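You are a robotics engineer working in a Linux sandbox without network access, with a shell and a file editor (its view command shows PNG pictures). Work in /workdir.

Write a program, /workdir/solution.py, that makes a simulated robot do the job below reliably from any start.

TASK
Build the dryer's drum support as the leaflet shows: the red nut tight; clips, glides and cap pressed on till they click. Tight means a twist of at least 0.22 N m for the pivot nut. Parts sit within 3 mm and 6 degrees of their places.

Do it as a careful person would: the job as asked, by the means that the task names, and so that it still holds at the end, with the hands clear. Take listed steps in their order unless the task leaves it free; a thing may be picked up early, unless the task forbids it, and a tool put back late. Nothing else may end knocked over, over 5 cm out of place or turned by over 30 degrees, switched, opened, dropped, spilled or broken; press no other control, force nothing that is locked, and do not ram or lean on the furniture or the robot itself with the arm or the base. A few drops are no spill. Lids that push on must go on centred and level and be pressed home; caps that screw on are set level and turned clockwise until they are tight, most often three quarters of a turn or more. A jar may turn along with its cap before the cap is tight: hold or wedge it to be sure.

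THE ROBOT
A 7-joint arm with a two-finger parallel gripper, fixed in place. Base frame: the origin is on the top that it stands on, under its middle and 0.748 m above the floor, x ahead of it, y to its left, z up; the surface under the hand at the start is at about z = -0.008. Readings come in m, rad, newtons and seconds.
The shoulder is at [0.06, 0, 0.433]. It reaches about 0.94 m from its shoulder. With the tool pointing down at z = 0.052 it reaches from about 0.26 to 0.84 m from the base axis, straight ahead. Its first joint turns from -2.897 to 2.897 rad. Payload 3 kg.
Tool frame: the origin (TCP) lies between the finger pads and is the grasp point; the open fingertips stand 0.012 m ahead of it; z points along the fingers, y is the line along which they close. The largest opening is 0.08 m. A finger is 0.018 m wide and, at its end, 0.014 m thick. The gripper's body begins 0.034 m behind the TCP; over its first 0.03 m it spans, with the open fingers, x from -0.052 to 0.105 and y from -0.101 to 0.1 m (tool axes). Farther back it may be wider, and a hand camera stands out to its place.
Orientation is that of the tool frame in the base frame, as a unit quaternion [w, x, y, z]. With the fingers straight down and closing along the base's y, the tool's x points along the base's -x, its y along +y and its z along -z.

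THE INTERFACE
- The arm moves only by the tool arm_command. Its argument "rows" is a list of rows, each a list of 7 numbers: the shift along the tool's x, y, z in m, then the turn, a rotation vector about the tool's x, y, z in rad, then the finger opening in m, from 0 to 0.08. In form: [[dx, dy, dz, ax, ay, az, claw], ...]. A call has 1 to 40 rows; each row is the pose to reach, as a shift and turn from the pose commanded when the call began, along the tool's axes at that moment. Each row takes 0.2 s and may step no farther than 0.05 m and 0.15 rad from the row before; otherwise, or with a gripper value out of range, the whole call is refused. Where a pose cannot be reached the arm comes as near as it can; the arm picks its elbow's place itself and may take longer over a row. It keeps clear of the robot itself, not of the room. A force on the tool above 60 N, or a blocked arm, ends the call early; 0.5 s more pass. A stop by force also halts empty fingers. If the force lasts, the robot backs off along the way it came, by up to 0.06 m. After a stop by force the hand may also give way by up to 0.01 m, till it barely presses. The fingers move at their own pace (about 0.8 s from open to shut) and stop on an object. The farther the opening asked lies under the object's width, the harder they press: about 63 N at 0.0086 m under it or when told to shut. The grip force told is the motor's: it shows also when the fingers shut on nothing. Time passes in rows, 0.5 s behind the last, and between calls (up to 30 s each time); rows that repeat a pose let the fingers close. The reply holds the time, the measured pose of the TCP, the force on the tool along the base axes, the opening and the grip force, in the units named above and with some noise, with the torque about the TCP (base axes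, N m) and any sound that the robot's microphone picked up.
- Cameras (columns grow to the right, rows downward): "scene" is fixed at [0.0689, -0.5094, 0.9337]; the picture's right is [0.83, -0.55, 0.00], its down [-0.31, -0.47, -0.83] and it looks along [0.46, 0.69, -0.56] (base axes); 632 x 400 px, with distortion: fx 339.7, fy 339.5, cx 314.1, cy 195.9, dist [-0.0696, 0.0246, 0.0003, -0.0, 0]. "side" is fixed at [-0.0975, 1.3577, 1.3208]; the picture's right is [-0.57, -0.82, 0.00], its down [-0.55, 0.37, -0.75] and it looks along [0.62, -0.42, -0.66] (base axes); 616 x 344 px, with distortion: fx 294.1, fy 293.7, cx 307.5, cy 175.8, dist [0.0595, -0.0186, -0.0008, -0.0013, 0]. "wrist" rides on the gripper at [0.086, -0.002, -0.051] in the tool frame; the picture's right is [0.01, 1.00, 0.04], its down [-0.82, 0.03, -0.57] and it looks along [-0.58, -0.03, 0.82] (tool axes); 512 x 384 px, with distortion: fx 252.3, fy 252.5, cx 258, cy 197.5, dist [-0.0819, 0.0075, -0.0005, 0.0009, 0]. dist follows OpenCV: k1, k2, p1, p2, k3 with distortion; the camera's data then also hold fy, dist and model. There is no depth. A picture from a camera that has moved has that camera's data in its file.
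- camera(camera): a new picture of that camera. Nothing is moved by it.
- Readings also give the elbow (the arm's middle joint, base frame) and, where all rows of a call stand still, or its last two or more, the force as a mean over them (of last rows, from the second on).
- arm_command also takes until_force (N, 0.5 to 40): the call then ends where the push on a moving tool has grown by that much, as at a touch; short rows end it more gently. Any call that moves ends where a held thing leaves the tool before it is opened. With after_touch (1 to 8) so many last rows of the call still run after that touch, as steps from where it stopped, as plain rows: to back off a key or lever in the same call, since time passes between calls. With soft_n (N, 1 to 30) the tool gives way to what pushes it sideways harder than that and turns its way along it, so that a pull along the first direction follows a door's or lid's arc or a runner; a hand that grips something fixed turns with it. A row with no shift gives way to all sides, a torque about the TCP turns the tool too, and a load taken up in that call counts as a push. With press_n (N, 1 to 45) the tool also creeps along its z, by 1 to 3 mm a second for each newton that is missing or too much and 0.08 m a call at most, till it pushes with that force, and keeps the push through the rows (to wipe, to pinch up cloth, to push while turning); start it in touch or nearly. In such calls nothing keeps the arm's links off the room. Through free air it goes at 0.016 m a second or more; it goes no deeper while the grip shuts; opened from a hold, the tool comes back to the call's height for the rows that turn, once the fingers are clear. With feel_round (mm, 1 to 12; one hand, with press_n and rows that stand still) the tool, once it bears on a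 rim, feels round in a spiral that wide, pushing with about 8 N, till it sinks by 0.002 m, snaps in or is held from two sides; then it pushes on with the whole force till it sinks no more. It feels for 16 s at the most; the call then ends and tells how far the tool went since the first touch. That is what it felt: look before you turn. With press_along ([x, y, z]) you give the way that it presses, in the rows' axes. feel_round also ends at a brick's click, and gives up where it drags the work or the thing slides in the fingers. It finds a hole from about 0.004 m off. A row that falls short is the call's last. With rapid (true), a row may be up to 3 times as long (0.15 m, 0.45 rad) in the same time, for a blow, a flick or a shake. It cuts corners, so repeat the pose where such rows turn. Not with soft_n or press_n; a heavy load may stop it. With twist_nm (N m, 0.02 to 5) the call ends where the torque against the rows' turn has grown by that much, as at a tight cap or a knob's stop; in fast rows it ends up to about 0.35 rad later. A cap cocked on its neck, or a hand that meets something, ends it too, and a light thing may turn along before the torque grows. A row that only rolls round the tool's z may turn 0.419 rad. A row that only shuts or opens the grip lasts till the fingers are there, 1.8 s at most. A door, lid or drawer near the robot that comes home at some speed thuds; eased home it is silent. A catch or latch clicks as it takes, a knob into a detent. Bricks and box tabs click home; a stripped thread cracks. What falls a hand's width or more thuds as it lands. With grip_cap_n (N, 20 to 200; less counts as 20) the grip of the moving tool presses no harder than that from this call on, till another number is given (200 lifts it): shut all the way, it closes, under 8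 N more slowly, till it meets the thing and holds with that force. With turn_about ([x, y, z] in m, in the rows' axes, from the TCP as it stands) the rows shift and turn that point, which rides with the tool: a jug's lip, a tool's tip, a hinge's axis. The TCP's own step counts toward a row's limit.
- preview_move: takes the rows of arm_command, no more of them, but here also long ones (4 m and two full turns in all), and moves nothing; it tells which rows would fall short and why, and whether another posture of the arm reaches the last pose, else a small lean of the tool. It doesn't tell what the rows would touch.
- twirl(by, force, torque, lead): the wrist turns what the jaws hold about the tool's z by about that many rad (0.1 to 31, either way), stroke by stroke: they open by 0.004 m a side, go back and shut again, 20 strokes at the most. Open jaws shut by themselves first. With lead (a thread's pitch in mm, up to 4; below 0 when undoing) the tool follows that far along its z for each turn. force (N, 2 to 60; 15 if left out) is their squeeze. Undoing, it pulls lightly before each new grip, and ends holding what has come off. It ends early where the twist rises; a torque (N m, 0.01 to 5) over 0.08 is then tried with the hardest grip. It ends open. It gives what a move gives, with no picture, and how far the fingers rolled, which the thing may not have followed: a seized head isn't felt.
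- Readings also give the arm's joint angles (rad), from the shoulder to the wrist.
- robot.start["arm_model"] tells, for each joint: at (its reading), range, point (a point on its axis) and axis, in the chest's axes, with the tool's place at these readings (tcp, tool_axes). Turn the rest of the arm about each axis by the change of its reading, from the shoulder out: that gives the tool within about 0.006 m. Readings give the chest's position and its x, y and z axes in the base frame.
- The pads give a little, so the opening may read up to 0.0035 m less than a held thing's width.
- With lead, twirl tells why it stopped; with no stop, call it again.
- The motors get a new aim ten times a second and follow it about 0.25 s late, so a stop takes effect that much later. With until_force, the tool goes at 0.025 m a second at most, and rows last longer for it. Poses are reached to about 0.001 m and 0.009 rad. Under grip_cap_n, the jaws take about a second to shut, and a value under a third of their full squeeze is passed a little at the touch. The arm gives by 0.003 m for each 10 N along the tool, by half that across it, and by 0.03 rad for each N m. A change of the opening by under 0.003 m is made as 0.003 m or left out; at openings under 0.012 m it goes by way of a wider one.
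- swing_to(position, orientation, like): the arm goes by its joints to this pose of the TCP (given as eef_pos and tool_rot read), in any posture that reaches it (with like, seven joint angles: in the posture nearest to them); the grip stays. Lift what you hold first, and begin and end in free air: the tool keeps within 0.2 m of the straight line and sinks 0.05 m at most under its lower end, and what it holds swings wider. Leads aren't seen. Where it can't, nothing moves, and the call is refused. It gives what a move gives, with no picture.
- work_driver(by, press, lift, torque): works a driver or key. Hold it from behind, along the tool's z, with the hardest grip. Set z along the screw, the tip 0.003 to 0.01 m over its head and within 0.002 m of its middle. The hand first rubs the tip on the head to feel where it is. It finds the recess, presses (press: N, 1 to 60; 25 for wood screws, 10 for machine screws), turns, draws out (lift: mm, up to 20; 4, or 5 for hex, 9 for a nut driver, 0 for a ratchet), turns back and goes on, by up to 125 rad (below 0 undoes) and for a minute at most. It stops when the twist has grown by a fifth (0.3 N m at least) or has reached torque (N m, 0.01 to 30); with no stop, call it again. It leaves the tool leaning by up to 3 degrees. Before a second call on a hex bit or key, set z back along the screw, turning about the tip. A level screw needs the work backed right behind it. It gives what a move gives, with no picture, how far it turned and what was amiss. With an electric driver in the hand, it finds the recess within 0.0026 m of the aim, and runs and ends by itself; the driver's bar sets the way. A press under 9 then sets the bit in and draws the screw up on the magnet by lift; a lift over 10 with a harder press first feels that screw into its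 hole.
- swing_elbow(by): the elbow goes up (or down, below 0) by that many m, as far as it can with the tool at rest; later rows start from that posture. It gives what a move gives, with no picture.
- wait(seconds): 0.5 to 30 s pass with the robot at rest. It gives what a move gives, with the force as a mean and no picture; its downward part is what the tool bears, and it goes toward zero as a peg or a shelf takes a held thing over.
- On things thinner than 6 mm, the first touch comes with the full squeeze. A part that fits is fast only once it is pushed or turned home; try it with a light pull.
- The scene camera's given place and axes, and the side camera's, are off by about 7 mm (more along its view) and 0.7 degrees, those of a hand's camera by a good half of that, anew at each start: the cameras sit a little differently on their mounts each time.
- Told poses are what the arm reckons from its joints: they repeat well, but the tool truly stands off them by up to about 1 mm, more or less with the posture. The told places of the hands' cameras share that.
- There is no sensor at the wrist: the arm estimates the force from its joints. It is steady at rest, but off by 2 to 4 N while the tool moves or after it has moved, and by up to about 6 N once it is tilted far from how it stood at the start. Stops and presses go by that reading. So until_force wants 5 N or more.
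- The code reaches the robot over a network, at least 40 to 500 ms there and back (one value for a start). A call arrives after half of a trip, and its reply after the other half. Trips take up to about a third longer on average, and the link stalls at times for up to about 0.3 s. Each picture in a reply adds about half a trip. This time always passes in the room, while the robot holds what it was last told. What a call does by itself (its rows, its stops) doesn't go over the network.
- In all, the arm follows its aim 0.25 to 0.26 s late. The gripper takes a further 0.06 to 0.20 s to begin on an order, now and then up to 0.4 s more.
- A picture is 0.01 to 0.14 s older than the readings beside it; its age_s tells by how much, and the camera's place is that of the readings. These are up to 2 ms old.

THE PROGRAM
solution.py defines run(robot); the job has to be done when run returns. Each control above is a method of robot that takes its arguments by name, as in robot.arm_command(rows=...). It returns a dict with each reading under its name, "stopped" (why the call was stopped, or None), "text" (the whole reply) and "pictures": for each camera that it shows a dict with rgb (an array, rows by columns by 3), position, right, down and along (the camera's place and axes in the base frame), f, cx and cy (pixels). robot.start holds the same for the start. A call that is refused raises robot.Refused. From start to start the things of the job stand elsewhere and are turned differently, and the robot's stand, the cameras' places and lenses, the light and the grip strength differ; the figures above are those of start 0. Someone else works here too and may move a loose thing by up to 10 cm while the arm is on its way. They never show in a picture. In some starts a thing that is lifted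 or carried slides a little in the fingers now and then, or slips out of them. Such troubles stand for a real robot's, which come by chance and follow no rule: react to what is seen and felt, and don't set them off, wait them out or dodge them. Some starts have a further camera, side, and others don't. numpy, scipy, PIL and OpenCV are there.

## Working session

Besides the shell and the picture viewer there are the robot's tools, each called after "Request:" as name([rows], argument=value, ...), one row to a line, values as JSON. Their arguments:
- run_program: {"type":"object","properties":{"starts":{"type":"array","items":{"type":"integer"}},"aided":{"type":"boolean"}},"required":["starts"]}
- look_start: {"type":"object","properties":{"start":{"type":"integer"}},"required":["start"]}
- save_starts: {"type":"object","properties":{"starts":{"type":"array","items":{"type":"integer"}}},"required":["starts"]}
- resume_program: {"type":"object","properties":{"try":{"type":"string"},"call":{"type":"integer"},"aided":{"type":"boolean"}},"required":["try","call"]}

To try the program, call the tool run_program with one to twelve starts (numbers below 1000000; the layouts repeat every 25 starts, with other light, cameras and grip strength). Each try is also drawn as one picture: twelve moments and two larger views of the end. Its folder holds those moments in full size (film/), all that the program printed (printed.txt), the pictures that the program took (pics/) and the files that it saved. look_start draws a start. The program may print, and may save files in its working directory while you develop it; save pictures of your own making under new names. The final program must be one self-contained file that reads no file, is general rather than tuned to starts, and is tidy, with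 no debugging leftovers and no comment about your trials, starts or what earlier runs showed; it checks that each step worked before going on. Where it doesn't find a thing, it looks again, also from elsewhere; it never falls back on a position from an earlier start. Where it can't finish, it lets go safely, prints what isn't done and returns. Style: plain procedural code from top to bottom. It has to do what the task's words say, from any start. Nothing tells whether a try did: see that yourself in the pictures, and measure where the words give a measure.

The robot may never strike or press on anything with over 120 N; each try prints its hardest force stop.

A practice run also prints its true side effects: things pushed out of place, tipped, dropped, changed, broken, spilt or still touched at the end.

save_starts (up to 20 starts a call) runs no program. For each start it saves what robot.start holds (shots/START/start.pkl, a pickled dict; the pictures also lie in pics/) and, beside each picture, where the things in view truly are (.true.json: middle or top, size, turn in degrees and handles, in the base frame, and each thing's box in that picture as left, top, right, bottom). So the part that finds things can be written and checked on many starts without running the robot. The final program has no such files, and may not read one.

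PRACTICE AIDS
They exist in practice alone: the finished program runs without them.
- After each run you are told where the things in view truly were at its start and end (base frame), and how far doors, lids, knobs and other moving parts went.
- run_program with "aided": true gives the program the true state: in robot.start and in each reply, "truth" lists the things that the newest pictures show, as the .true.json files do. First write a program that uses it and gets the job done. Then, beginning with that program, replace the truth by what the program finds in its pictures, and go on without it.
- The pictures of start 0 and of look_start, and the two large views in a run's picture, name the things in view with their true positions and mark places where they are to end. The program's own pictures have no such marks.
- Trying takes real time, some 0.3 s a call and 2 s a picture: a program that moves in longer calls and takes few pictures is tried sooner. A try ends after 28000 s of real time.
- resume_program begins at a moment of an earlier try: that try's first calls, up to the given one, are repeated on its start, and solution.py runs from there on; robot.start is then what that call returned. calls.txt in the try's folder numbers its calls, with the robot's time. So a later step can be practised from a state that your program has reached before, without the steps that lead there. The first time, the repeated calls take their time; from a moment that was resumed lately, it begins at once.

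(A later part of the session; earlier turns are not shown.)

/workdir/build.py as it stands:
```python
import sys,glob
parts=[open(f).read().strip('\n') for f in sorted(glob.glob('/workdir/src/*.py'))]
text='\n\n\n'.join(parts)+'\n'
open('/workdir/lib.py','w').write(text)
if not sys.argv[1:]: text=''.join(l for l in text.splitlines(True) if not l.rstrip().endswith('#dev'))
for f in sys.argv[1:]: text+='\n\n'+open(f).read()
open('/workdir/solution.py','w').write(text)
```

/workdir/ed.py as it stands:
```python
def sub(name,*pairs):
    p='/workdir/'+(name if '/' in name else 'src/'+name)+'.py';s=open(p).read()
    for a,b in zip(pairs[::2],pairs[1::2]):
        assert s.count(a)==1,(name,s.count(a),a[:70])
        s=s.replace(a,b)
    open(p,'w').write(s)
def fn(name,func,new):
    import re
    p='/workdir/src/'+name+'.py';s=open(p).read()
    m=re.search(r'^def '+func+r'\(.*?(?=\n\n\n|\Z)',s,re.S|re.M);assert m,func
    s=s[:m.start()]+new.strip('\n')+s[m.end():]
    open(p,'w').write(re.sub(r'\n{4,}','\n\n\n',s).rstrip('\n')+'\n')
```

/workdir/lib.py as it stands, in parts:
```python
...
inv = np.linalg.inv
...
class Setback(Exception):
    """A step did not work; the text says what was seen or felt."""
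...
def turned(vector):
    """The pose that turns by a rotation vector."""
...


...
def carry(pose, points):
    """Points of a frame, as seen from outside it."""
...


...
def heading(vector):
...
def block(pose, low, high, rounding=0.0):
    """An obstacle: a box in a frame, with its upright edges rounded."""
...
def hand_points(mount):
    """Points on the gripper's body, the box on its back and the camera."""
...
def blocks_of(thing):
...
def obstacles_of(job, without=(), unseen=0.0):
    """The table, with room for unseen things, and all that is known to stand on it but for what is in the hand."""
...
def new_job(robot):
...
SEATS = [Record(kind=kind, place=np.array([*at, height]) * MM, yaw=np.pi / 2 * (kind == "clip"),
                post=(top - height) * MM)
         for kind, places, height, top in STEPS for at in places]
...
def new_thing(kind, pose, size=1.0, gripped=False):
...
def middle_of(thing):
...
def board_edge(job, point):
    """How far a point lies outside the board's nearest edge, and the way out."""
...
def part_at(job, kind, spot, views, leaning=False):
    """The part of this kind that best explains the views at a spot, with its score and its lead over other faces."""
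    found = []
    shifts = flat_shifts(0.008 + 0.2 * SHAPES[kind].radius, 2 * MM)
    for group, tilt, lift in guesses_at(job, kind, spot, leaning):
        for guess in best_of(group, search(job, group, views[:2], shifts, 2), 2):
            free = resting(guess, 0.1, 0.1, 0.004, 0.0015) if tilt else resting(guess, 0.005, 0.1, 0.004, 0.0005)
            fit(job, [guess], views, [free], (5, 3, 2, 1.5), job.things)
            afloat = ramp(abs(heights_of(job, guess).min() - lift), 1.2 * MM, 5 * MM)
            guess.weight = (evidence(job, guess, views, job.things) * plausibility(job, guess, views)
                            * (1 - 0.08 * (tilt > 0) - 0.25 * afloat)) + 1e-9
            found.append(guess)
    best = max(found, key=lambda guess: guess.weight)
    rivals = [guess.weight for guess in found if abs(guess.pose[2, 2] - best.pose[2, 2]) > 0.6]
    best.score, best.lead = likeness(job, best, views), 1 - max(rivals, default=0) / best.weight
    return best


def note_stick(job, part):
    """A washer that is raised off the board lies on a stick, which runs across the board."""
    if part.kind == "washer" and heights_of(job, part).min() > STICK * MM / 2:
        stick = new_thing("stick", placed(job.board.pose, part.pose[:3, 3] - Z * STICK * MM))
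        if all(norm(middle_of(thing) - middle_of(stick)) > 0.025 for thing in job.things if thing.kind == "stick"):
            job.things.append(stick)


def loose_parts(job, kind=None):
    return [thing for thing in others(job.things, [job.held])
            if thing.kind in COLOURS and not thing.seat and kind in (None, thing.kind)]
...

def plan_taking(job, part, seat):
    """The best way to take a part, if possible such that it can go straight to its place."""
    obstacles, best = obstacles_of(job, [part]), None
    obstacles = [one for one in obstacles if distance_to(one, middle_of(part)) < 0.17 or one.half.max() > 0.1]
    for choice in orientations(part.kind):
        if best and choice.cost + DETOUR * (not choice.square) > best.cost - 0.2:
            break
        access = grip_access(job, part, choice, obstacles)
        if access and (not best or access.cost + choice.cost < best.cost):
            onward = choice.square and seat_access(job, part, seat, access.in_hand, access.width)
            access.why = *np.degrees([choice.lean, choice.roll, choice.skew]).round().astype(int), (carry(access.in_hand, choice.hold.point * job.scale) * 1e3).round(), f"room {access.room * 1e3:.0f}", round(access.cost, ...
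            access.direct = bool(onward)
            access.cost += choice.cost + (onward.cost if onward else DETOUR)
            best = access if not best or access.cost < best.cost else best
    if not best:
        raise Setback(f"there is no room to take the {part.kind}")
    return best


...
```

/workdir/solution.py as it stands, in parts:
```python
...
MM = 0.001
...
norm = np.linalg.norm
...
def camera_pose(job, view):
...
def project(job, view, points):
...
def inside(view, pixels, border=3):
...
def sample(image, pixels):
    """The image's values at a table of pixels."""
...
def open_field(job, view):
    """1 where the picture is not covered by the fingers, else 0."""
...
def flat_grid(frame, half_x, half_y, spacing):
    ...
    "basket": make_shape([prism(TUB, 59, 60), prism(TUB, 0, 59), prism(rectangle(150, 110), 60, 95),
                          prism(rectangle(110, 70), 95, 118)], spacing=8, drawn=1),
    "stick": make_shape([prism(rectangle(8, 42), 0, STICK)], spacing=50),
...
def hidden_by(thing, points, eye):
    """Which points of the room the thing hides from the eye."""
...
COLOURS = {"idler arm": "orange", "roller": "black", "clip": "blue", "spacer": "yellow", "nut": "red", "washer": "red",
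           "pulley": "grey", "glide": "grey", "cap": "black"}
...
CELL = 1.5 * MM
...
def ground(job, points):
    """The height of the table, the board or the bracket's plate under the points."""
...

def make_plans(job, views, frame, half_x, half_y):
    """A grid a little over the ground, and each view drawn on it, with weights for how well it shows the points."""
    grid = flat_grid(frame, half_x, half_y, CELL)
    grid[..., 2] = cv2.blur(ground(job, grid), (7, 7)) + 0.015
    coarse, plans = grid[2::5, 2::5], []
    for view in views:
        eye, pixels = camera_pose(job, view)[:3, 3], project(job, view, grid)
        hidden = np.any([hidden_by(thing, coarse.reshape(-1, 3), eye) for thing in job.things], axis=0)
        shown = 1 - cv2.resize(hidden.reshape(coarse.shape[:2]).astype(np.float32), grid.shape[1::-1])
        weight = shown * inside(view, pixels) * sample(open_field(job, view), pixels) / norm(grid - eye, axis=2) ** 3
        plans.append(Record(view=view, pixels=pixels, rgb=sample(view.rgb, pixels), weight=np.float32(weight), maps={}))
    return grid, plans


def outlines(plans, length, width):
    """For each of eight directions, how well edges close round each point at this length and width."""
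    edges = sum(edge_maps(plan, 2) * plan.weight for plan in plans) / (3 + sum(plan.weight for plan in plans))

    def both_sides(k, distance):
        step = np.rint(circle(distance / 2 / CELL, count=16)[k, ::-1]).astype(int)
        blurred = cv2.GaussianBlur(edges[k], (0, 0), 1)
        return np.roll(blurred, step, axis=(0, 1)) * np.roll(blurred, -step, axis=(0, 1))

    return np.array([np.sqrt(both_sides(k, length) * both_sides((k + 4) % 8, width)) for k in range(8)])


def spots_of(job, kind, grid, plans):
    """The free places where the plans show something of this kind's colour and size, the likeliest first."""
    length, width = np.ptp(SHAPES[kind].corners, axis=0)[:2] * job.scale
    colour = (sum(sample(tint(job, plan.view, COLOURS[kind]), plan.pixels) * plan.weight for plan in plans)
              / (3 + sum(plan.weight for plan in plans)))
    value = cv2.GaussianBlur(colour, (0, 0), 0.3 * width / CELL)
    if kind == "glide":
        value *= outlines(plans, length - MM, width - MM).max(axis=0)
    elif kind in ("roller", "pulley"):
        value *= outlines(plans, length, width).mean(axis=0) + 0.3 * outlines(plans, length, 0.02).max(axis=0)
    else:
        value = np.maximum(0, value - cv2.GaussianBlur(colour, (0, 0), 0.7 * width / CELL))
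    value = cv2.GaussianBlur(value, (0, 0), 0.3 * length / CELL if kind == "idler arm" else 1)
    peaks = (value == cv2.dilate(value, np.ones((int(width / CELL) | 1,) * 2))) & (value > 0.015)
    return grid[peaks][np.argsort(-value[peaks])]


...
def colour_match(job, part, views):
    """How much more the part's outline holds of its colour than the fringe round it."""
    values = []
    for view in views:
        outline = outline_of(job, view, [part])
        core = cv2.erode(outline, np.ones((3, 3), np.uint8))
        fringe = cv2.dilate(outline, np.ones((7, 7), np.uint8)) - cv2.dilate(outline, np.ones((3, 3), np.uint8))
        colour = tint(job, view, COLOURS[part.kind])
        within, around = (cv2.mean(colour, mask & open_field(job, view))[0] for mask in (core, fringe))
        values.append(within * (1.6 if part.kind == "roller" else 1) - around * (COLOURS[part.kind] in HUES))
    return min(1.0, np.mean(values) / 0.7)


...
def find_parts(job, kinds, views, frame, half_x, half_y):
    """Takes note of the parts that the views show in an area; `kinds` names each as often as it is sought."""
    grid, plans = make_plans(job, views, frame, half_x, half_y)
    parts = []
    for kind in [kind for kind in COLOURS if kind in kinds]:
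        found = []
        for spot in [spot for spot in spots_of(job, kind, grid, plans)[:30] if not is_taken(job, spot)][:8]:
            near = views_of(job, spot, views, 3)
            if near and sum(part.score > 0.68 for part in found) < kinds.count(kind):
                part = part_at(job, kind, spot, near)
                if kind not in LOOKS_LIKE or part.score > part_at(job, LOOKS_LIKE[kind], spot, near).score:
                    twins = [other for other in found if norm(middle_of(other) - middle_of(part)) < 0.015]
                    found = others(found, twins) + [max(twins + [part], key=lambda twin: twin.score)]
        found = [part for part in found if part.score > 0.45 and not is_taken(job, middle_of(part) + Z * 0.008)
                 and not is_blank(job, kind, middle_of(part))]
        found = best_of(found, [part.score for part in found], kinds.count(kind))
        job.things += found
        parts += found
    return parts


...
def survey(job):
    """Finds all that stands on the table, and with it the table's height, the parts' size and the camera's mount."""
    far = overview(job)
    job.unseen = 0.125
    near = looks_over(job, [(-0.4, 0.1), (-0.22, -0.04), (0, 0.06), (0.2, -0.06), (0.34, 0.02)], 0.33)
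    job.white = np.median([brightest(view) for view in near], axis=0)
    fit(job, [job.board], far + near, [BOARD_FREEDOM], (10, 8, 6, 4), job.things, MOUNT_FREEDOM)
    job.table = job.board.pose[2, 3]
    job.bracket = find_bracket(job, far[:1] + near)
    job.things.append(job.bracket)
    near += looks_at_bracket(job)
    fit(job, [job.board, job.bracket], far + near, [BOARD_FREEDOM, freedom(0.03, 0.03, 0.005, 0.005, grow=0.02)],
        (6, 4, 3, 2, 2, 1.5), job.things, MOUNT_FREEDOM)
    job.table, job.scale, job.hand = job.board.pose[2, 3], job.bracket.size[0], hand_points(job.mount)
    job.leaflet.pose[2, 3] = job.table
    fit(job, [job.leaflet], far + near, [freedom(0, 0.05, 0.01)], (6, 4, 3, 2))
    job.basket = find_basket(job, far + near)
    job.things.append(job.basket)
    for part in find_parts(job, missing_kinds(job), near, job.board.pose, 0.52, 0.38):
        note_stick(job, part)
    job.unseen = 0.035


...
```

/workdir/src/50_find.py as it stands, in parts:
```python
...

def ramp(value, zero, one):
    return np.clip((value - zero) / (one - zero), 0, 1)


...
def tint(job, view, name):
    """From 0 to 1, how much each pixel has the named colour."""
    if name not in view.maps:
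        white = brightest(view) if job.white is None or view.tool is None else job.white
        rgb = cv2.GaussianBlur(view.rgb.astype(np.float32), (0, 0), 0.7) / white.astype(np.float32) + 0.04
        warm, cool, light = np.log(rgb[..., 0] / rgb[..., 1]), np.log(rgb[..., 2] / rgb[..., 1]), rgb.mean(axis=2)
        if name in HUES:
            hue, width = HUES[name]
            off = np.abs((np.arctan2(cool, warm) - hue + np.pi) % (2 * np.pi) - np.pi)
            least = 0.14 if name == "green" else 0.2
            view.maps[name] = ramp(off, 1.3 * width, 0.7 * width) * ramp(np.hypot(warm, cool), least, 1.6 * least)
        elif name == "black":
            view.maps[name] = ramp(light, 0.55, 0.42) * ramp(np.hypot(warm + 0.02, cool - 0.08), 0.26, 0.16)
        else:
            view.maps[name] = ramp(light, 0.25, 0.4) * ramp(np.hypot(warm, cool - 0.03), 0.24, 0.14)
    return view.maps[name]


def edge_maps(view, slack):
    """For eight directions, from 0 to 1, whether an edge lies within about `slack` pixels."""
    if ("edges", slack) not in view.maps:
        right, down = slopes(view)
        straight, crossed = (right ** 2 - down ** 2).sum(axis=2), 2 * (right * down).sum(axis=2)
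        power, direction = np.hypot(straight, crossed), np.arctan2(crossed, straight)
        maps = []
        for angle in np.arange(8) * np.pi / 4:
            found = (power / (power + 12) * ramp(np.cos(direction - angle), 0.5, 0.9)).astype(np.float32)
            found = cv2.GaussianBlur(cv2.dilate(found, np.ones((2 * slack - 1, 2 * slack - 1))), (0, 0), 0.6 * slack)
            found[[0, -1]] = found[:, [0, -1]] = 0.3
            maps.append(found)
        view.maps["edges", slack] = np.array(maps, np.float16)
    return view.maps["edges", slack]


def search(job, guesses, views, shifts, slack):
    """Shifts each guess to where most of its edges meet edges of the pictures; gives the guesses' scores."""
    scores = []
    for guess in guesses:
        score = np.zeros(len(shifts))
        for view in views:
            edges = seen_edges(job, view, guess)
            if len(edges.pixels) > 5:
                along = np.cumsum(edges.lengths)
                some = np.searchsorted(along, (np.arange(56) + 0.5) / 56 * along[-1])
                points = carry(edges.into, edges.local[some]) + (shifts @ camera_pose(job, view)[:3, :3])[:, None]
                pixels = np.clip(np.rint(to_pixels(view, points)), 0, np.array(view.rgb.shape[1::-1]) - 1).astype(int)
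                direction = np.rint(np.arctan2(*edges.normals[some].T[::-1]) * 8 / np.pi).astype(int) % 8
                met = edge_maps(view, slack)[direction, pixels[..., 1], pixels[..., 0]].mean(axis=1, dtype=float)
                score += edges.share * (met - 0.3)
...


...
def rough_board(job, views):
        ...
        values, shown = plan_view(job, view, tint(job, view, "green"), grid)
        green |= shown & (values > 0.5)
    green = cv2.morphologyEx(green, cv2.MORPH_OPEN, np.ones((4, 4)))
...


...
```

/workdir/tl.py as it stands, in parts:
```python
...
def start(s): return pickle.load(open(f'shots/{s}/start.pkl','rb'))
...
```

View /workdir/v/a.png

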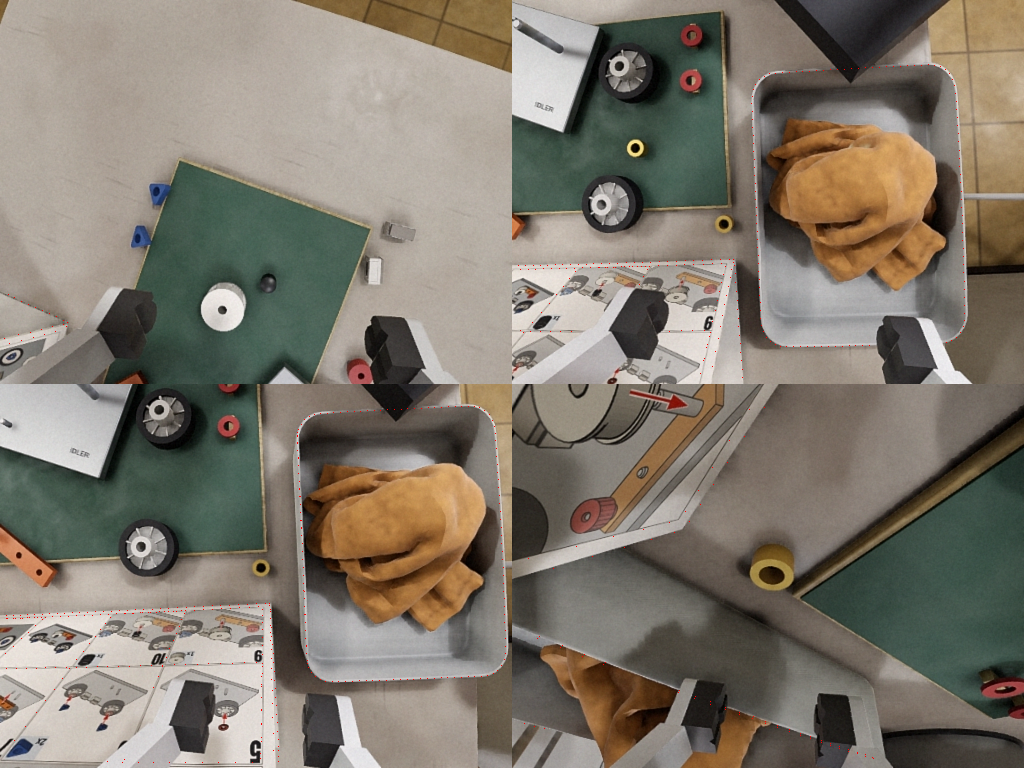

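```bash
cd /workdir && cat > q2.py <<'E'
import pickle,time,lib
from lib import *
job=new_job(Record(start=pickle.load(open('shots/10014/start.pkl','rb'))))
job.mount,job.table,job.white,job.scale,th=pickle.load(open('/tmp/j10014.pkl','rb'))
job.things=[new_thing(*t) for t in th]; job.hand=hand_points(job.mount)
for t in job.things:
    if t.kind in('board','bracket','leaflet','basket'): setattr(job,t.kind,t)
part=[t for t in job.things if t.kind=='spacer' and t.pose[1,3]>.2][0]
print(carry(inv(job.basket.pose),middle_of(part)),carry(inv(job.leaflet.pose),middle_of(part)),board_edge(job,middle_of(part))[0])
B=lib.blocks_of
def trial(tag):
    t=time.process_time()
    try: a=plan_taking(job,part,SEATS[2]); print(tag,*a.why,'yaw',round(np.degrees(heading((inv(job.basket.pose)@a.tool)[:3,0]))),a.gap,round(time.process_time()-t,1))
    except Setback as e: print(tag,'none',round(time.process_time()-t,1))
p0=part.pose
for y in (0,.065,.13,.2):
    part.pose=p0@turned(Z*y); trial(('yaw',y))
part.pose=p0
for slack in (.003,.006,.01):
    def bl(thing):
        o=B(thing)
        if thing.kind in('basket','leaflet'):
            for b in o: b.half=b.half-slack
        return o
    lib.blocks_of=bl; trial(('slack',slack))
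E
python3 -W ignore q2.py; cat g3.py
```

```text
[0.15442997 0.02021858 0.00586918] [-0.20160487 -0.14106197  0.00586918] 0.01848587821568981
('yaw', 0) none 11.9
('yaw', 0.065) 30 15 0 [-8.  0. 12.] room 1 9.2 False yaw 109 0.02569032694301219 11.9
('yaw', 0.13) none 11.9
('yaw', 0.2) none 11.9
('slack', 0.003) 45 0 0 [-9.  0. 12.] room 1 8.4 0.1 yaw 143 0.03769032694301219 10.9
('slack', 0.006) 40 0 0 [-6.  0.  9.] room 1 7.5 0.1 yaw 143 0.03769032694301219 9.6
('slack', 0.01) 40 0 0 [-7.  0. 10.] room 4 2.3 0.1 yaw 143 0.03769032694301219 2.0
from g2 import *
rng=np.random.default_rng(1);N=0;bad=[]
for s in [int(a) for a in sys.argv[1:]]:
    job,V,T=scene(s)
    for p in loose_parts(job): note_stick(job,p)
    for seat in SEATS:
        if not loose_parts(job,seat.kind): continue
        p=loose_parts(job,seat.kind)[0];m=middle_of(p);ob=obstacles_of(job,[p,job.board])[1:]
        for k in range(2):
            for _ in range(50):
                a=rng.uniform(0,6.283);q=m+rng.uniform(.04,.1)*np.array([np.cos(a),np.sin(a),0]);q[2]=job.table+.018
                p.pose=laid(job,p.kind,turned(Z*rng.uniform(0,6.28)),q).pose
                if clearance(ob,carry(p.pose,p.shape.points*p.size)[None])[0]>.003 and abs(board_edge(job,q)[0])>p.shape.radius: break
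            else: continue
            N+=1
            try: plan_taking(job,p,seat)
            except Setback:
                print(s,p.kind,q[:2].round(3),'r %.3f'%norm(q[:2]-(.06,0)),[(t.kind,d) for t in job.things if t is not p and t is not job.board for d in [round(1e3*min(distance_to(o,q+Z*h) for o in blocks_of(t) for h in (0,.07)))] if d<50],flush=True)
                bad.append((s,[(t.kind,t.pose,t.size,[k for k,x in enumerate(SEATS) if x is t.seat]) for t in job.things],[t is p for t in job.things].index(True)))
        p.pose=seat_pose(job,seat);p.seat=seat
print(N,len(bad));pickle.dump(bad,open(f'/tmp/bad{sys.argv[1]}.pkl','wb'))
```

```bash
cd /workdir && python3 -W ignore rp.py runs/022_start10014 > /tmp/old10014.txt; python3 - <<'E'
from ed import *
fn('55_parts','make_plans','''def make_plan(job, views, colours, frame, half_x, half_y):
    """A grid a little over the ground, with the edges and colours that the views show there, the near ones most."""
    grid = flat_grid(frame, half_x, half_y, CELL)
    grid[..., 2] = cv2.blur(ground(job, grid), (7, 7)) + 0.015
    coarse, layers, total = grid[2::5, 2::5], np.zeros((8 + len(colours), *grid.shape[:2]), np.float32), 3
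    for view in views:
        eye = camera_pose(job, view)[:3, 3]
        pixels = np.vstack([project(job, view, strip) for strip in np.array_split(grid, 8)])
        hidden = np.any([hidden_by(thing, coarse.reshape(-1, 3), eye) for thing in job.things], axis=0)
        shown = 1 - cv2.resize(hidden.reshape(coarse.shape[:2]).astype(np.float32), grid.shape[1::-1])
        weight = shown * inside(view, pixels) * sample(open_field(job, view), pixels) / norm(grid - eye, axis=2) ** 3
        edges = edge_maps(Record(rgb=sample(view.rgb, pixels), maps={}), 2)
        for layer, image in zip(layers, [*edges, *(sample(tint(job, view, name), pixels) for name in colours)]):
            layer += image * weight / FULL
        total = total + weight
    layers /= total
    return Record(grid=grid, edges=layers[:8], tints=dict(zip(colours, layers[8:])))
''')
sub('55_parts','def outlines(plans,','def outlines(plan,','''    edges = sum(edge_maps(plan, 2) * plan.weight for plan in plans) / (3 + sum(plan.weight for plan in plans))

''','','cv2.GaussianBlur(edges[k]','cv2.GaussianBlur(plan.edges[k]',
'def spots_of(job, kind, grid, plans)','def spots_of(job, kind, plan)','where the plans show','where the plan shows',
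'''    colour = (sum(sample(tint(job, plan.view, COLOURS[kind]), plan.pixels) * plan.weight for plan in plans)
              / (3 + sum(plan.weight for plan in plans)))
''','''    colour = plan.tints[COLOURS[kind]]
''','outlines(plans, length - MM','outlines(plan, length - MM','outlines(plans, length, width).mean(axis=0) + 0.3 * outlines(plans,','outlines(plan, length, width).mean(axis=0) + 0.3 * outlines(plan,',
'return grid[peaks]','return plan.grid[peaks]',
'grid, plans = make_plans(job, views, frame, half_x, half_y)','plan = make_plan(job, views, sorted({COLOURS[kind] for kind in kinds}), frame, half_x, half_y)',
'spots_of(job, kind, grid, plans)[:30]','spots_of(job, kind, plan)[:30]',
'mask & open_field(job, view))[0] for','mask & open_field(job, view))[0] / FULL for')
sub('50_find','''

def ramp(''','''
FULL = 255


def ramp('''.replace('\nFULL','FULL',1) if False else '''FULL = 255


def ramp(''',
'"""From 0 to 1, how much each pixel','"""From 0 to FULL, how much each pixel',
'view.maps[name] = ramp(off','share = ramp(off','view.maps[name] = ramp(light, 0.55','share = ramp(light, 0.55','''            view.maps[name] = ramp(light, 0.25, 0.4) * ramp(np.hypot(warm, cool - 0.03), 0.24, 0.14)
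''','''            share = ramp(light, 0.25, 0.4) * ramp(np.hypot(warm, cool - 0.03), 0.24, 0.14)
        view.maps[name] = cv2.convertScaleAbs(share, alpha=FULL)
''','from 0 to 1, whether an edge','from 0 to FULL, whether an edge','maps.append(found)','maps.append(cv2.convertScaleAbs(found, alpha=FULL))','np.array(maps, np.float16)','np.array(maps)',
'.mean(axis=1, dtype=float)','.mean(axis=1) / FULL','(values > 0.5)','(values > FULL / 2)')
sub('58_survey','''    job.things.append(job.basket)
''','''    job.things.append(job.basket)
    far.clear()
''')
sub('31_models','spacing=8, drawn=1)','spacing=8, round_solids=[2, 3], drawn=1)')
E
python3 build.py; sed -n 1,10p src/50_find.py; python3 -W ignore rp.py runs/022_start10014 > /tmp/new10014.txt; diff /tmp/old10014.txt /tmp/new10014.txt; python3 -c "
import solution,resource;print(resource.getrusage(0).ru_maxrss/1e3)"; python3 -W ignore q2.py
```

```text
# ---------------------------------------------------------------- finding things

HUES = {"red": (-0.1, 0.7), "orange": (-0.85, 0.42), "yellow": (-1.38, 0.25),
        "green": (-2.92, 0.55), "blue": (2.27, 0.5)}
FULL = 255


def ramp(value, zero, one):
    return np.clip((value - zero) / (one - zero), 0, 1)

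1c1
< 21.560809144 500.952 MB
---
> 20.979711405 266.92 MB
85.748
[0.15442997 0.02021858 0.00586918] [-0.20160487 -0.14106197  0.00586918] 0.01848587821568981
('yaw', 0) none 11.9
('yaw', 0.065) 30 15 0 [-8.  0. 12.] room 1 9.2 False yaw 109 0.02569032694301219 12.3
('yaw', 0.13) none 11.9
('yaw', 0.2) none 11.4
('slack', 0.003) 45 0 0 [-9.  0. 12.] room 1 8.4 0.1 yaw 143 0.03769032694301219 10.5
('slack', 0.006) 0 -7 0 [ 5.  0. 12.] room 5 4.1 False yaw -112 0.03769032694301219 9.6
('slack', 0.01) 40 0 0 [-7.  0. 10.] room 4 2.3 0.1 yaw 143 0.03769032694301219 2.1
```

```bash
cd /workdir && python3 - <<'E'
from ed import *
sub('31_models','spacing=8, round_solids=[2, 3], drawn=1)','spacing=8, drawn=1)')
sub('60_plan','''def plan_taking(job, part, seat):
    """The best way to take a part, if possible such that it can go straight to its place."""
    obstacles, best = obstacles_of(job, [part]), None
''','''def best_grip(job, part, seat, obstacles):
    """The best way to take a part, if possible such that it can go straight to its place, or None."""
    best = None
''','''    if not best:
        raise Setback(f"there is no room to take the {part.kind}")
    return best''','''    return best


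def plan_taking(job, part, seat):
    """How to take a part; in a nook the hand gives up its margin to the basket and the leaflet."""
    light = [job.basket, job.leaflet]
    for less in (0, 0.004, 0.008):
        walls = [block(one.pose, less - one.half, one.half - less, one.rounding)
                 for thing in light for one in blocks_of(thing)]
        access = best_grip(job, part, seat, obstacles_of(job, [part, *light]) + walls)
        if access:
            return access
    raise Setback(f"there is no room to take the {part.kind}")''')
E
python3 build.py dev/log.py; sed -i '/^for slack/,$d' q2.py; python3 -W ignore q2.py; python3 -W ignore rp.py runs/022_start6007 | head -8
```

```text
[0.15442997 0.02021858 0.00586918] [-0.20160487 -0.14106197  0.00586918] 0.01848587821568981
('yaw', 0) 45 0 0 [-9.  0. 12.] room 1 8.4 0.1 yaw 143 0.03769032694301219 23.7
('yaw', 0.065) 30 15 0 [-8.  0. 12.] room 1 9.2 False yaw 109 0.02569032694301219 12.7
('yaw', 0.13) 30 15 0 [-8.  0. 12.] room 4 4.1 False yaw 112 0.02569032694301219 23.7
('yaw', 0.2) 0 -15 0 [-5.  0. 12.] room 2 7.7 False yaw -70 0.02569032694301219 24.1
19.708009059 243.408 MB
stand [0.   0.   0.75] 0 [1. 1. 1.]
board [0.45  0.34  0.001] 180 [1.04 1.02 1.  ]
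leaflet [0.544 0.03  0.13 ] 178 [1. 1. 1.]
bracket [0.444 0.453 0.038] -60 [0.92 0.92 0.92]
basket [0.938 0.208 0.059] 180 [0.98 1.03 1.06]
idler arm [0.625 0.194 0.023] -12 [0.92 0.92 0.92]
roller [0.681 0.254 0.02 ] 0 [0.92 0.92 0.92]
```

Request:
run_program(starts=[10014,164,189,6007,4004])

```text
start 10014: the program ran to its end; ended at 1838 s after 859 calls; force stops 0; side effects: none; picture: runs/024_start10014/film.png
truly, at the start (base frame, m): drum support bracket middle [0.452, -0.152, 0.041], turned 121.0 degrees; idler arm middle [0.599, 0.004, 0.026], turned -77.0 degrees; idler pulley middle [0.683, -0.193, 0.017], turned 102.0 degrees; brass spacer middle [0.377, 0.094, 0.012], turned 112.0 degrees; drum roller middle [0.447, 0.127, 0.021], turned -13.0 degrees; fiber washer middle [0.268, 0.075, 0.015], turned -9.0 degrees; brass spacer middle [0.354, 0.239, 0.002], turned -165.0 degrees; drum roller middle [0.322, 0.011, 0.021], turned 107.0 degrees; fiber washer middle [0.23, 0.03, 0.015], turned 137.0 degrees; pivot nut middle [0.549, -0.326, 0.005], turned 109.0 degrees; axle cap middle [0.693, -0.253, 0.014], turned -155.0 degrees; triangle clip middle [0.839, -0.153, 0.008], turned 70.0 degrees; drum glide middle [0.704, -0.425, 0.005], turned -122.0 degrees; triangle clip middle [0.791, -0.113, 0.006], turned 145.0 degrees; drum glide middle [0.668, -0.382, 0.004], turned -20.0 degrees; green work board middle [0.526, -0.084, 0.005], turned -38.0 degrees
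truly, at the end (base frame, m): drum support bracket middle [0.453, -0.152, 0.041], turned 121.0 degrees; idler arm middle [0.599, 0.004, 0.026], turned -77.0 degrees; idler pulley middle [0.683, -0.193, 0.017], turned 102.0 degrees; drum roller middle [0.374, -0.078, 0.046], turned -72.0 degrees; fiber washer middle [0.274, 0.079, 0.019], turned -128.0 degrees; drum roller middle [0.481, -0.256, 0.046], turned 153.0 degrees; fiber washer middle [0.481, -0.256, 0.063], turned -11.0 degrees; pivot nut middle [0.549, -0.326, 0.005], turned 109.0 degrees; axle cap middle [0.693, -0.253, 0.014], turned -155.0 degrees; triangle clip middle [0.84, -0.153, 0.008], turned 70.0 degrees; drum glide middle [0.425, -0.201, 0.029], turned -59.0 degrees; triangle clip middle [0.791, -0.113, 0.006], turned 145.0 degrees; drum glide middle [0.396, -0.154, 0.029], turned -59.0 degrees; green work board middle [0.527, -0.084, 0.005], turned -38.0 degrees
Setback: the glide is no longer where it was.
Setback: the fingers did not close well on the washer.
Setback: the washer was not found.
Setback: the washer was not found.
Setback: the washer was not found.
Setback: the washer was not found.
Setback: the washer was not found.
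Setback: the washer was not found.
Setback: the washer was not found.
Setback: the washer was not found.
Setback: the washer was not found.
Setback: the washer was not found.
Setback: the washer was not found.
Not done: washer, clip, clip, idler arm, nut, pulley, cap

start 164: the program ran to its end; ended at 891 s after 376 calls; force stops 1, the hardest at 70 N; side effects: none; picture: runs/024_start164/film.png
truly, at the start (base frame, m): drum support bracket middle [0.452, -0.152, 0.041], turned 121.0 degrees; idler arm middle [0.599, 0.004, 0.026], turned -77.0 degrees; idler pulley middle [0.683, -0.193, 0.017], turned 102.0 degrees; brass spacer middle [0.377, 0.094, 0.012], turned 112.0 degrees; drum roller middle [0.447, 0.127, 0.021], turned -13.0 degrees; fiber washer middle [0.268, 0.075, 0.015], turned -9.0 degrees; brass spacer middle [0.354, 0.239, 0.002], turned -165.0 degrees; drum roller middle [0.322, 0.011, 0.021], turned 107.0 degrees; fiber washer middle [0.23, 0.03, 0.015], turned 137.0 degrees; pivot nut middle [0.549, -0.326, 0.005], turned 109.0 degrees; axle cap middle [0.693, -0.253, 0.014], turned -155.0 degrees; triangle clip middle [0.841, -0.151, 0.007], turned 67.0 degrees; drum glide middle [0.704, -0.425, 0.005], turned -122.0 degrees; triangle clip middle [0.791, -0.113, 0.006], turned 145.0 degrees; drum glide middle [0.665, -0.384, 0.004], turned -13.0 degrees; drum support leaflet middle [0.599, 0.234, 0.129], turned -37.0 degrees
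truly, at the end (base frame, m): drum support bracket middle [0.454, -0.152, 0.041], turned 121.0 degrees; idler arm middle [0.488, -0.128, 0.039], turned 121.0 degrees; idler pulley middle [0.465, -0.088, 0.038], turned 150.0 degrees; drum roller middle [0.376, -0.079, 0.046], turned -25.0 degrees; fiber washer middle [0.376, -0.078, 0.063], turned -97.0 degrees; drum roller middle [0.483, -0.256, 0.046], turned -40.0 degrees; fiber washer middle [0.483, -0.255, 0.063], turned 168.0 degrees; pivot nut middle [0.513, -0.169, 0.036], turned -86.0 degrees; axle cap middle [0.464, -0.088, 0.058], turned -153.0 degrees; triangle clip middle [0.378, -0.08, 0.069], turned -118.0 degrees; drum glide middle [0.398, -0.154, 0.029], turned -58.0 degrees; triangle clip middle [0.485, -0.257, 0.069], turned -114.0 degrees; drum glide middle [0.426, -0.201, 0.029], turned -60.0 degrees; green work board middle [0.527, -0.084, 0.005], turned -38.0 degrees; drum support leaflet middle [0.599, 0.234, 0.129], turned -37.0 degrees
Twists 0.38 0.39 0.39
The nut bore a twist of 0.39 N m.
The drum support is built.

start 189: the program ran to its end; ended at 769 s after 347 calls; force stops 0; side effects: none; picture: runs/024_start189/film.png
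truly, at the start (base frame, m): drum support bracket middle [0.452, -0.152, 0.041], turned 121.0 degrees; idler arm middle [0.599, 0.004, 0.026], turned -77.0 degrees; idler pulley middle [0.683, -0.193, 0.017], turned 102.0 degrees; brass spacer middle [0.377, 0.094, 0.012], turned 112.0 degrees; drum roller middle [0.447, 0.127, 0.021], turned -13.0 degrees; fiber washer middle [0.268, 0.075, 0.015], turned -9.0 degrees; brass spacer middle [0.354, 0.239, 0.002], turned -165.0 degrees; drum roller middle [0.322, 0.011, 0.021], turned 107.0 degrees; fiber washer middle [0.23, 0.03, 0.015], turned 137.0 degrees; pivot nut middle [0.549, -0.326, 0.005], turned 109.0 degrees; axle cap middle [0.693, -0.253, 0.014], turned -155.0 degrees; triangle clip middle [0.84, -0.153, 0.008], turned 72.0 degrees; drum glide middle [0.704, -0.425, 0.005], turned -122.0 degrees; triangle clip middle [0.791, -0.113, 0.006], turned 145.0 degrees; drum glide middle [0.666, -0.383, 0.004], turned -34.0 degrees; drum support leaflet middle [0.599, 0.234, 0.129], turned -37.0 degrees
truly, at the end (base frame, m): drum support bracket middle [0.452, -0.152, 0.041], turned 121.0 degrees; idler arm middle [0.487, -0.129, 0.039], turned 122.0 degrees; idler pulley middle [0.462, -0.088, 0.038], turned 149.0 degrees; brass spacer middle [0.481, -0.255, 0.026], turned 26.0 degrees; drum roller middle [0.373, -0.079, 0.046], turned -11.0 degrees; fiber washer middle [0.374, -0.079, 0.063], turned 82.0 degrees; drum roller middle [0.482, -0.255, 0.046], turned -74.0 degrees; fiber washer middle [0.482, -0.255, 0.063], turned -54.0 degrees; pivot nut middle [0.511, -0.168, 0.036], turned -104.0 degrees; axle cap middle [0.462, -0.089, 0.058], turned -139.0 degrees; triangle clip middle [0.376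, -0.08, 0.069], turned -119.0 degrees; drum glide middle [0.396, -0.154, 0.029], turned 121.0 degrees; triangle clip middle [0.484, -0.257, 0.069], turned -118.0 degrees; drum glide middle [0.425, -0.201, 0.029], turned 121.0 degrees; green work board middle [0.527, -0.084, 0.005], turned -38.0 degrees; drum support leaflet middle [0.599, 0.234, 0.129], turned -37.0 degrees
Twists 0.35 0.4 0.69
The nut bore a twist of 0.48 N m.
The drum support is built.

start 6007: the program ran to its end; ended at 936 s after 373 calls; force stops 0; side effects: none; picture: runs/024_start6007/film.png
truly, at the start (base frame, m): drum support bracket middle [0.444, 0.452, 0.037], turned -61.0 degrees; idler arm middle [0.624, 0.192, 0.023], turned -12.0 degrees; idler pulley middle [0.296, 0.216, 0.017], turned 70.0 degrees; brass spacer middle [0.768, 0.271, 0.012], turned 142.0 degrees; drum roller middle [0.68, 0.253, 0.02], turned -136.0 degrees; fiber washer middle [0.769, 0.368, 0.016], turned -26.0 degrees; brass spacer middle [0.739, 0.187, 0.006], turned 180.0 degrees; drum roller middle [0.605, 0.434, 0.02], turned -169.0 degrees; fiber washer middle [0.768, 0.436, 0.016], turned 180.0 degrees; pivot nut middle [0.297, 0.356, 0.014], turned 179.0 degrees; axle cap middle [0.229, 0.512, 0.004], turned 148.0 degrees; triangle clip middle [0.07, 0.37, 0.001], turned -176.0 degrees; drum glide middle [0.193, 0.355, 0.015], turned 5.0 degrees; triangle clip middle [0.159, 0.314, 0.011], turned 174.0 degrees; drum glide middle [0.197, 0.643, 0.005], turned -40.0 degrees
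truly, at the end (base frame, m): drum support bracket middle [0.444, 0.452, 0.037], turned -60.0 degrees; idler arm middle [0.411, 0.431, 0.037], turned -60.0 degrees; idler pulley middle [0.433, 0.393, 0.037], turned 85.0 degrees; drum roller middle [0.516, 0.381, 0.044], turned -107.0 degrees; fiber washer middle [0.419, 0.55, 0.056], turned 63.0 degrees; drum roller middle [0.419, 0.549, 0.041], turned -139.0 degrees; fiber washer middle [0.516, 0.382, 0.059], turned 24.0 degrees; pivot nut middle [0.389, 0.468, 0.033], turned 79.0 degrees; axle cap middle [0.433, 0.393, 0.054], turned -4.0 degrees; triangle clip middle [0.516, 0.379, 0.066], turned 180.0 degrees; drum glide middle [0.471, 0.497, 0.025], turned -60.0 degrees; triangle clip middle [0.42, 0.547, 0.062], turned 180.0 degrees; drum glide middle [0.496, 0.452, 0.026], turned -60.0 degrees; green work board middle [0.449, 0.339, 0.005], turned 180.0 degrees; drum support leaflet middle [0.545, 0.027, 0.129], turned 179.0 degrees
Setback: the glide is no longer where it was.
Setback: the fingers did not close well on the spacer.
Twists -0.04 0.57 0.41
The nut bore a twist of 0.31 N m.
The drum support is built.

start 4004: the program ran to its end; ended at 860 s after 339 calls; force stops 0; side effects: none; picture: runs/024_start4004/film.png
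truly, at the start (base frame, m): drum support bracket middle [0.504, 0.066, 0.036], turned -21.0 degrees; idler arm middle [0.451, 0.315, 0.021], turned -20.0 degrees; idler pulley middle [0.745, 0.281, 0.007], turned -10.0 degrees; brass spacer middle [0.241, 0.397, -0.003], turned 79.0 degrees; drum roller middle [0.612, 0.268, 0.016], turned 63.0 degrees; fiber washer middle [0.201, 0.212, 0.01], turned 154.0 degrees; brass spacer middle [0.233, 0.267, 0.007], turned 101.0 degrees; drum roller middle [0.264, 0.136, 0.016], turned 33.0 degrees; fiber washer middle [0.184, 0.147, 0.01], turned 159.0 degrees; pivot nut middle [0.676, 0.158, 0.009], turned -176.0 degrees; axle cap middle [0.661, -0.042, -0.001], turned -46.0 degrees; triangle clip middle [0.757, 0.196, 0.005], turned 50.0 degrees; drum glide middle [0.697, 0.028, 0.01], turned -64.0 degrees; triangle clip middle [0.835, 0.133, 0.005], turned 30.0 degrees; drum glide middle [0.814, 0.032, 0.01], turned -133.0 degrees; green work board middle [0.509, 0.174, -0.001], turned -13.0 degrees
truly, at the end (base frame, m): drum support bracket middle [0.504, 0.065, 0.036], turned -21.0 degrees; idler arm middle [0.491, 0.022, 0.033], turned -21.0 degrees; idler pulley middle [0.537, 0.005, 0.032], turned -104.0 degrees; brass spacer middle [0.62, 0.055, 0.021], turned 78.0 degrees; drum roller middle [0.412, 0.134, 0.044], turned 107.0 degrees; fiber washer middle [0.619, 0.054, 0.06], turned 114.0 degrees; brass spacer middle [0.413, 0.134, 0.022], turned 48.0 degrees; drum roller middle [0.618, 0.055, 0.043], turned 13.0 degrees; fiber washer middle [0.412, 0.133, 0.061], turned 167.0 degrees; pivot nut middle [0.444, 0.041, 0.03], turned -56.0 degrees; axle cap middle [0.537, 0.004, 0.053], turned -55.0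 degrees; triangle clip middle [0.413, 0.136, 0.068], turned -21.0 degrees; drum glide middle [0.496, 0.125, 0.025], turned -21.0 degrees; triangle clip middle [0.62, 0.057, 0.067], turned -21.0 degrees; drum glide middle [0.551, 0.104, 0.025], turned 159.0 degrees; green work board middle [0.509, 0.174, -0.001], turned -13.0 degrees
Setback: the spacer is no longer where it was.
Twists 0.35 0.36 0.34
The nut bore a twist of 0.35 N m.
The drum support is built.
```

```bash
cd /workdir && ls runs | tail -20 && wc -l src/*
```

```text
020_start159
020_start161
021_start161
022_start10014
022_start1011
022_start11001
022_start12023
022_start2002
022_start3003
022_start4004
022_start5005
022_start6007
022_start7008
022_start8010
022_start9013
024_start10014
024_start164
024_start189
024_start4004
024_start6007
  107 src/00_head.py
  236 src/10_arm.py
  107 src/20_camera.py
   58 src/30_shapes.py
   64 src/31_models.py
  138 src/40_fit.py
  168 src/50_find.py
  231 src/55_parts.py
  128 src/58_survey.py
  164 src/60_plan.py
  120 src/70_handle.py
  192 src/75_mount.py
   57 src/80_job.py
 1770 total
```

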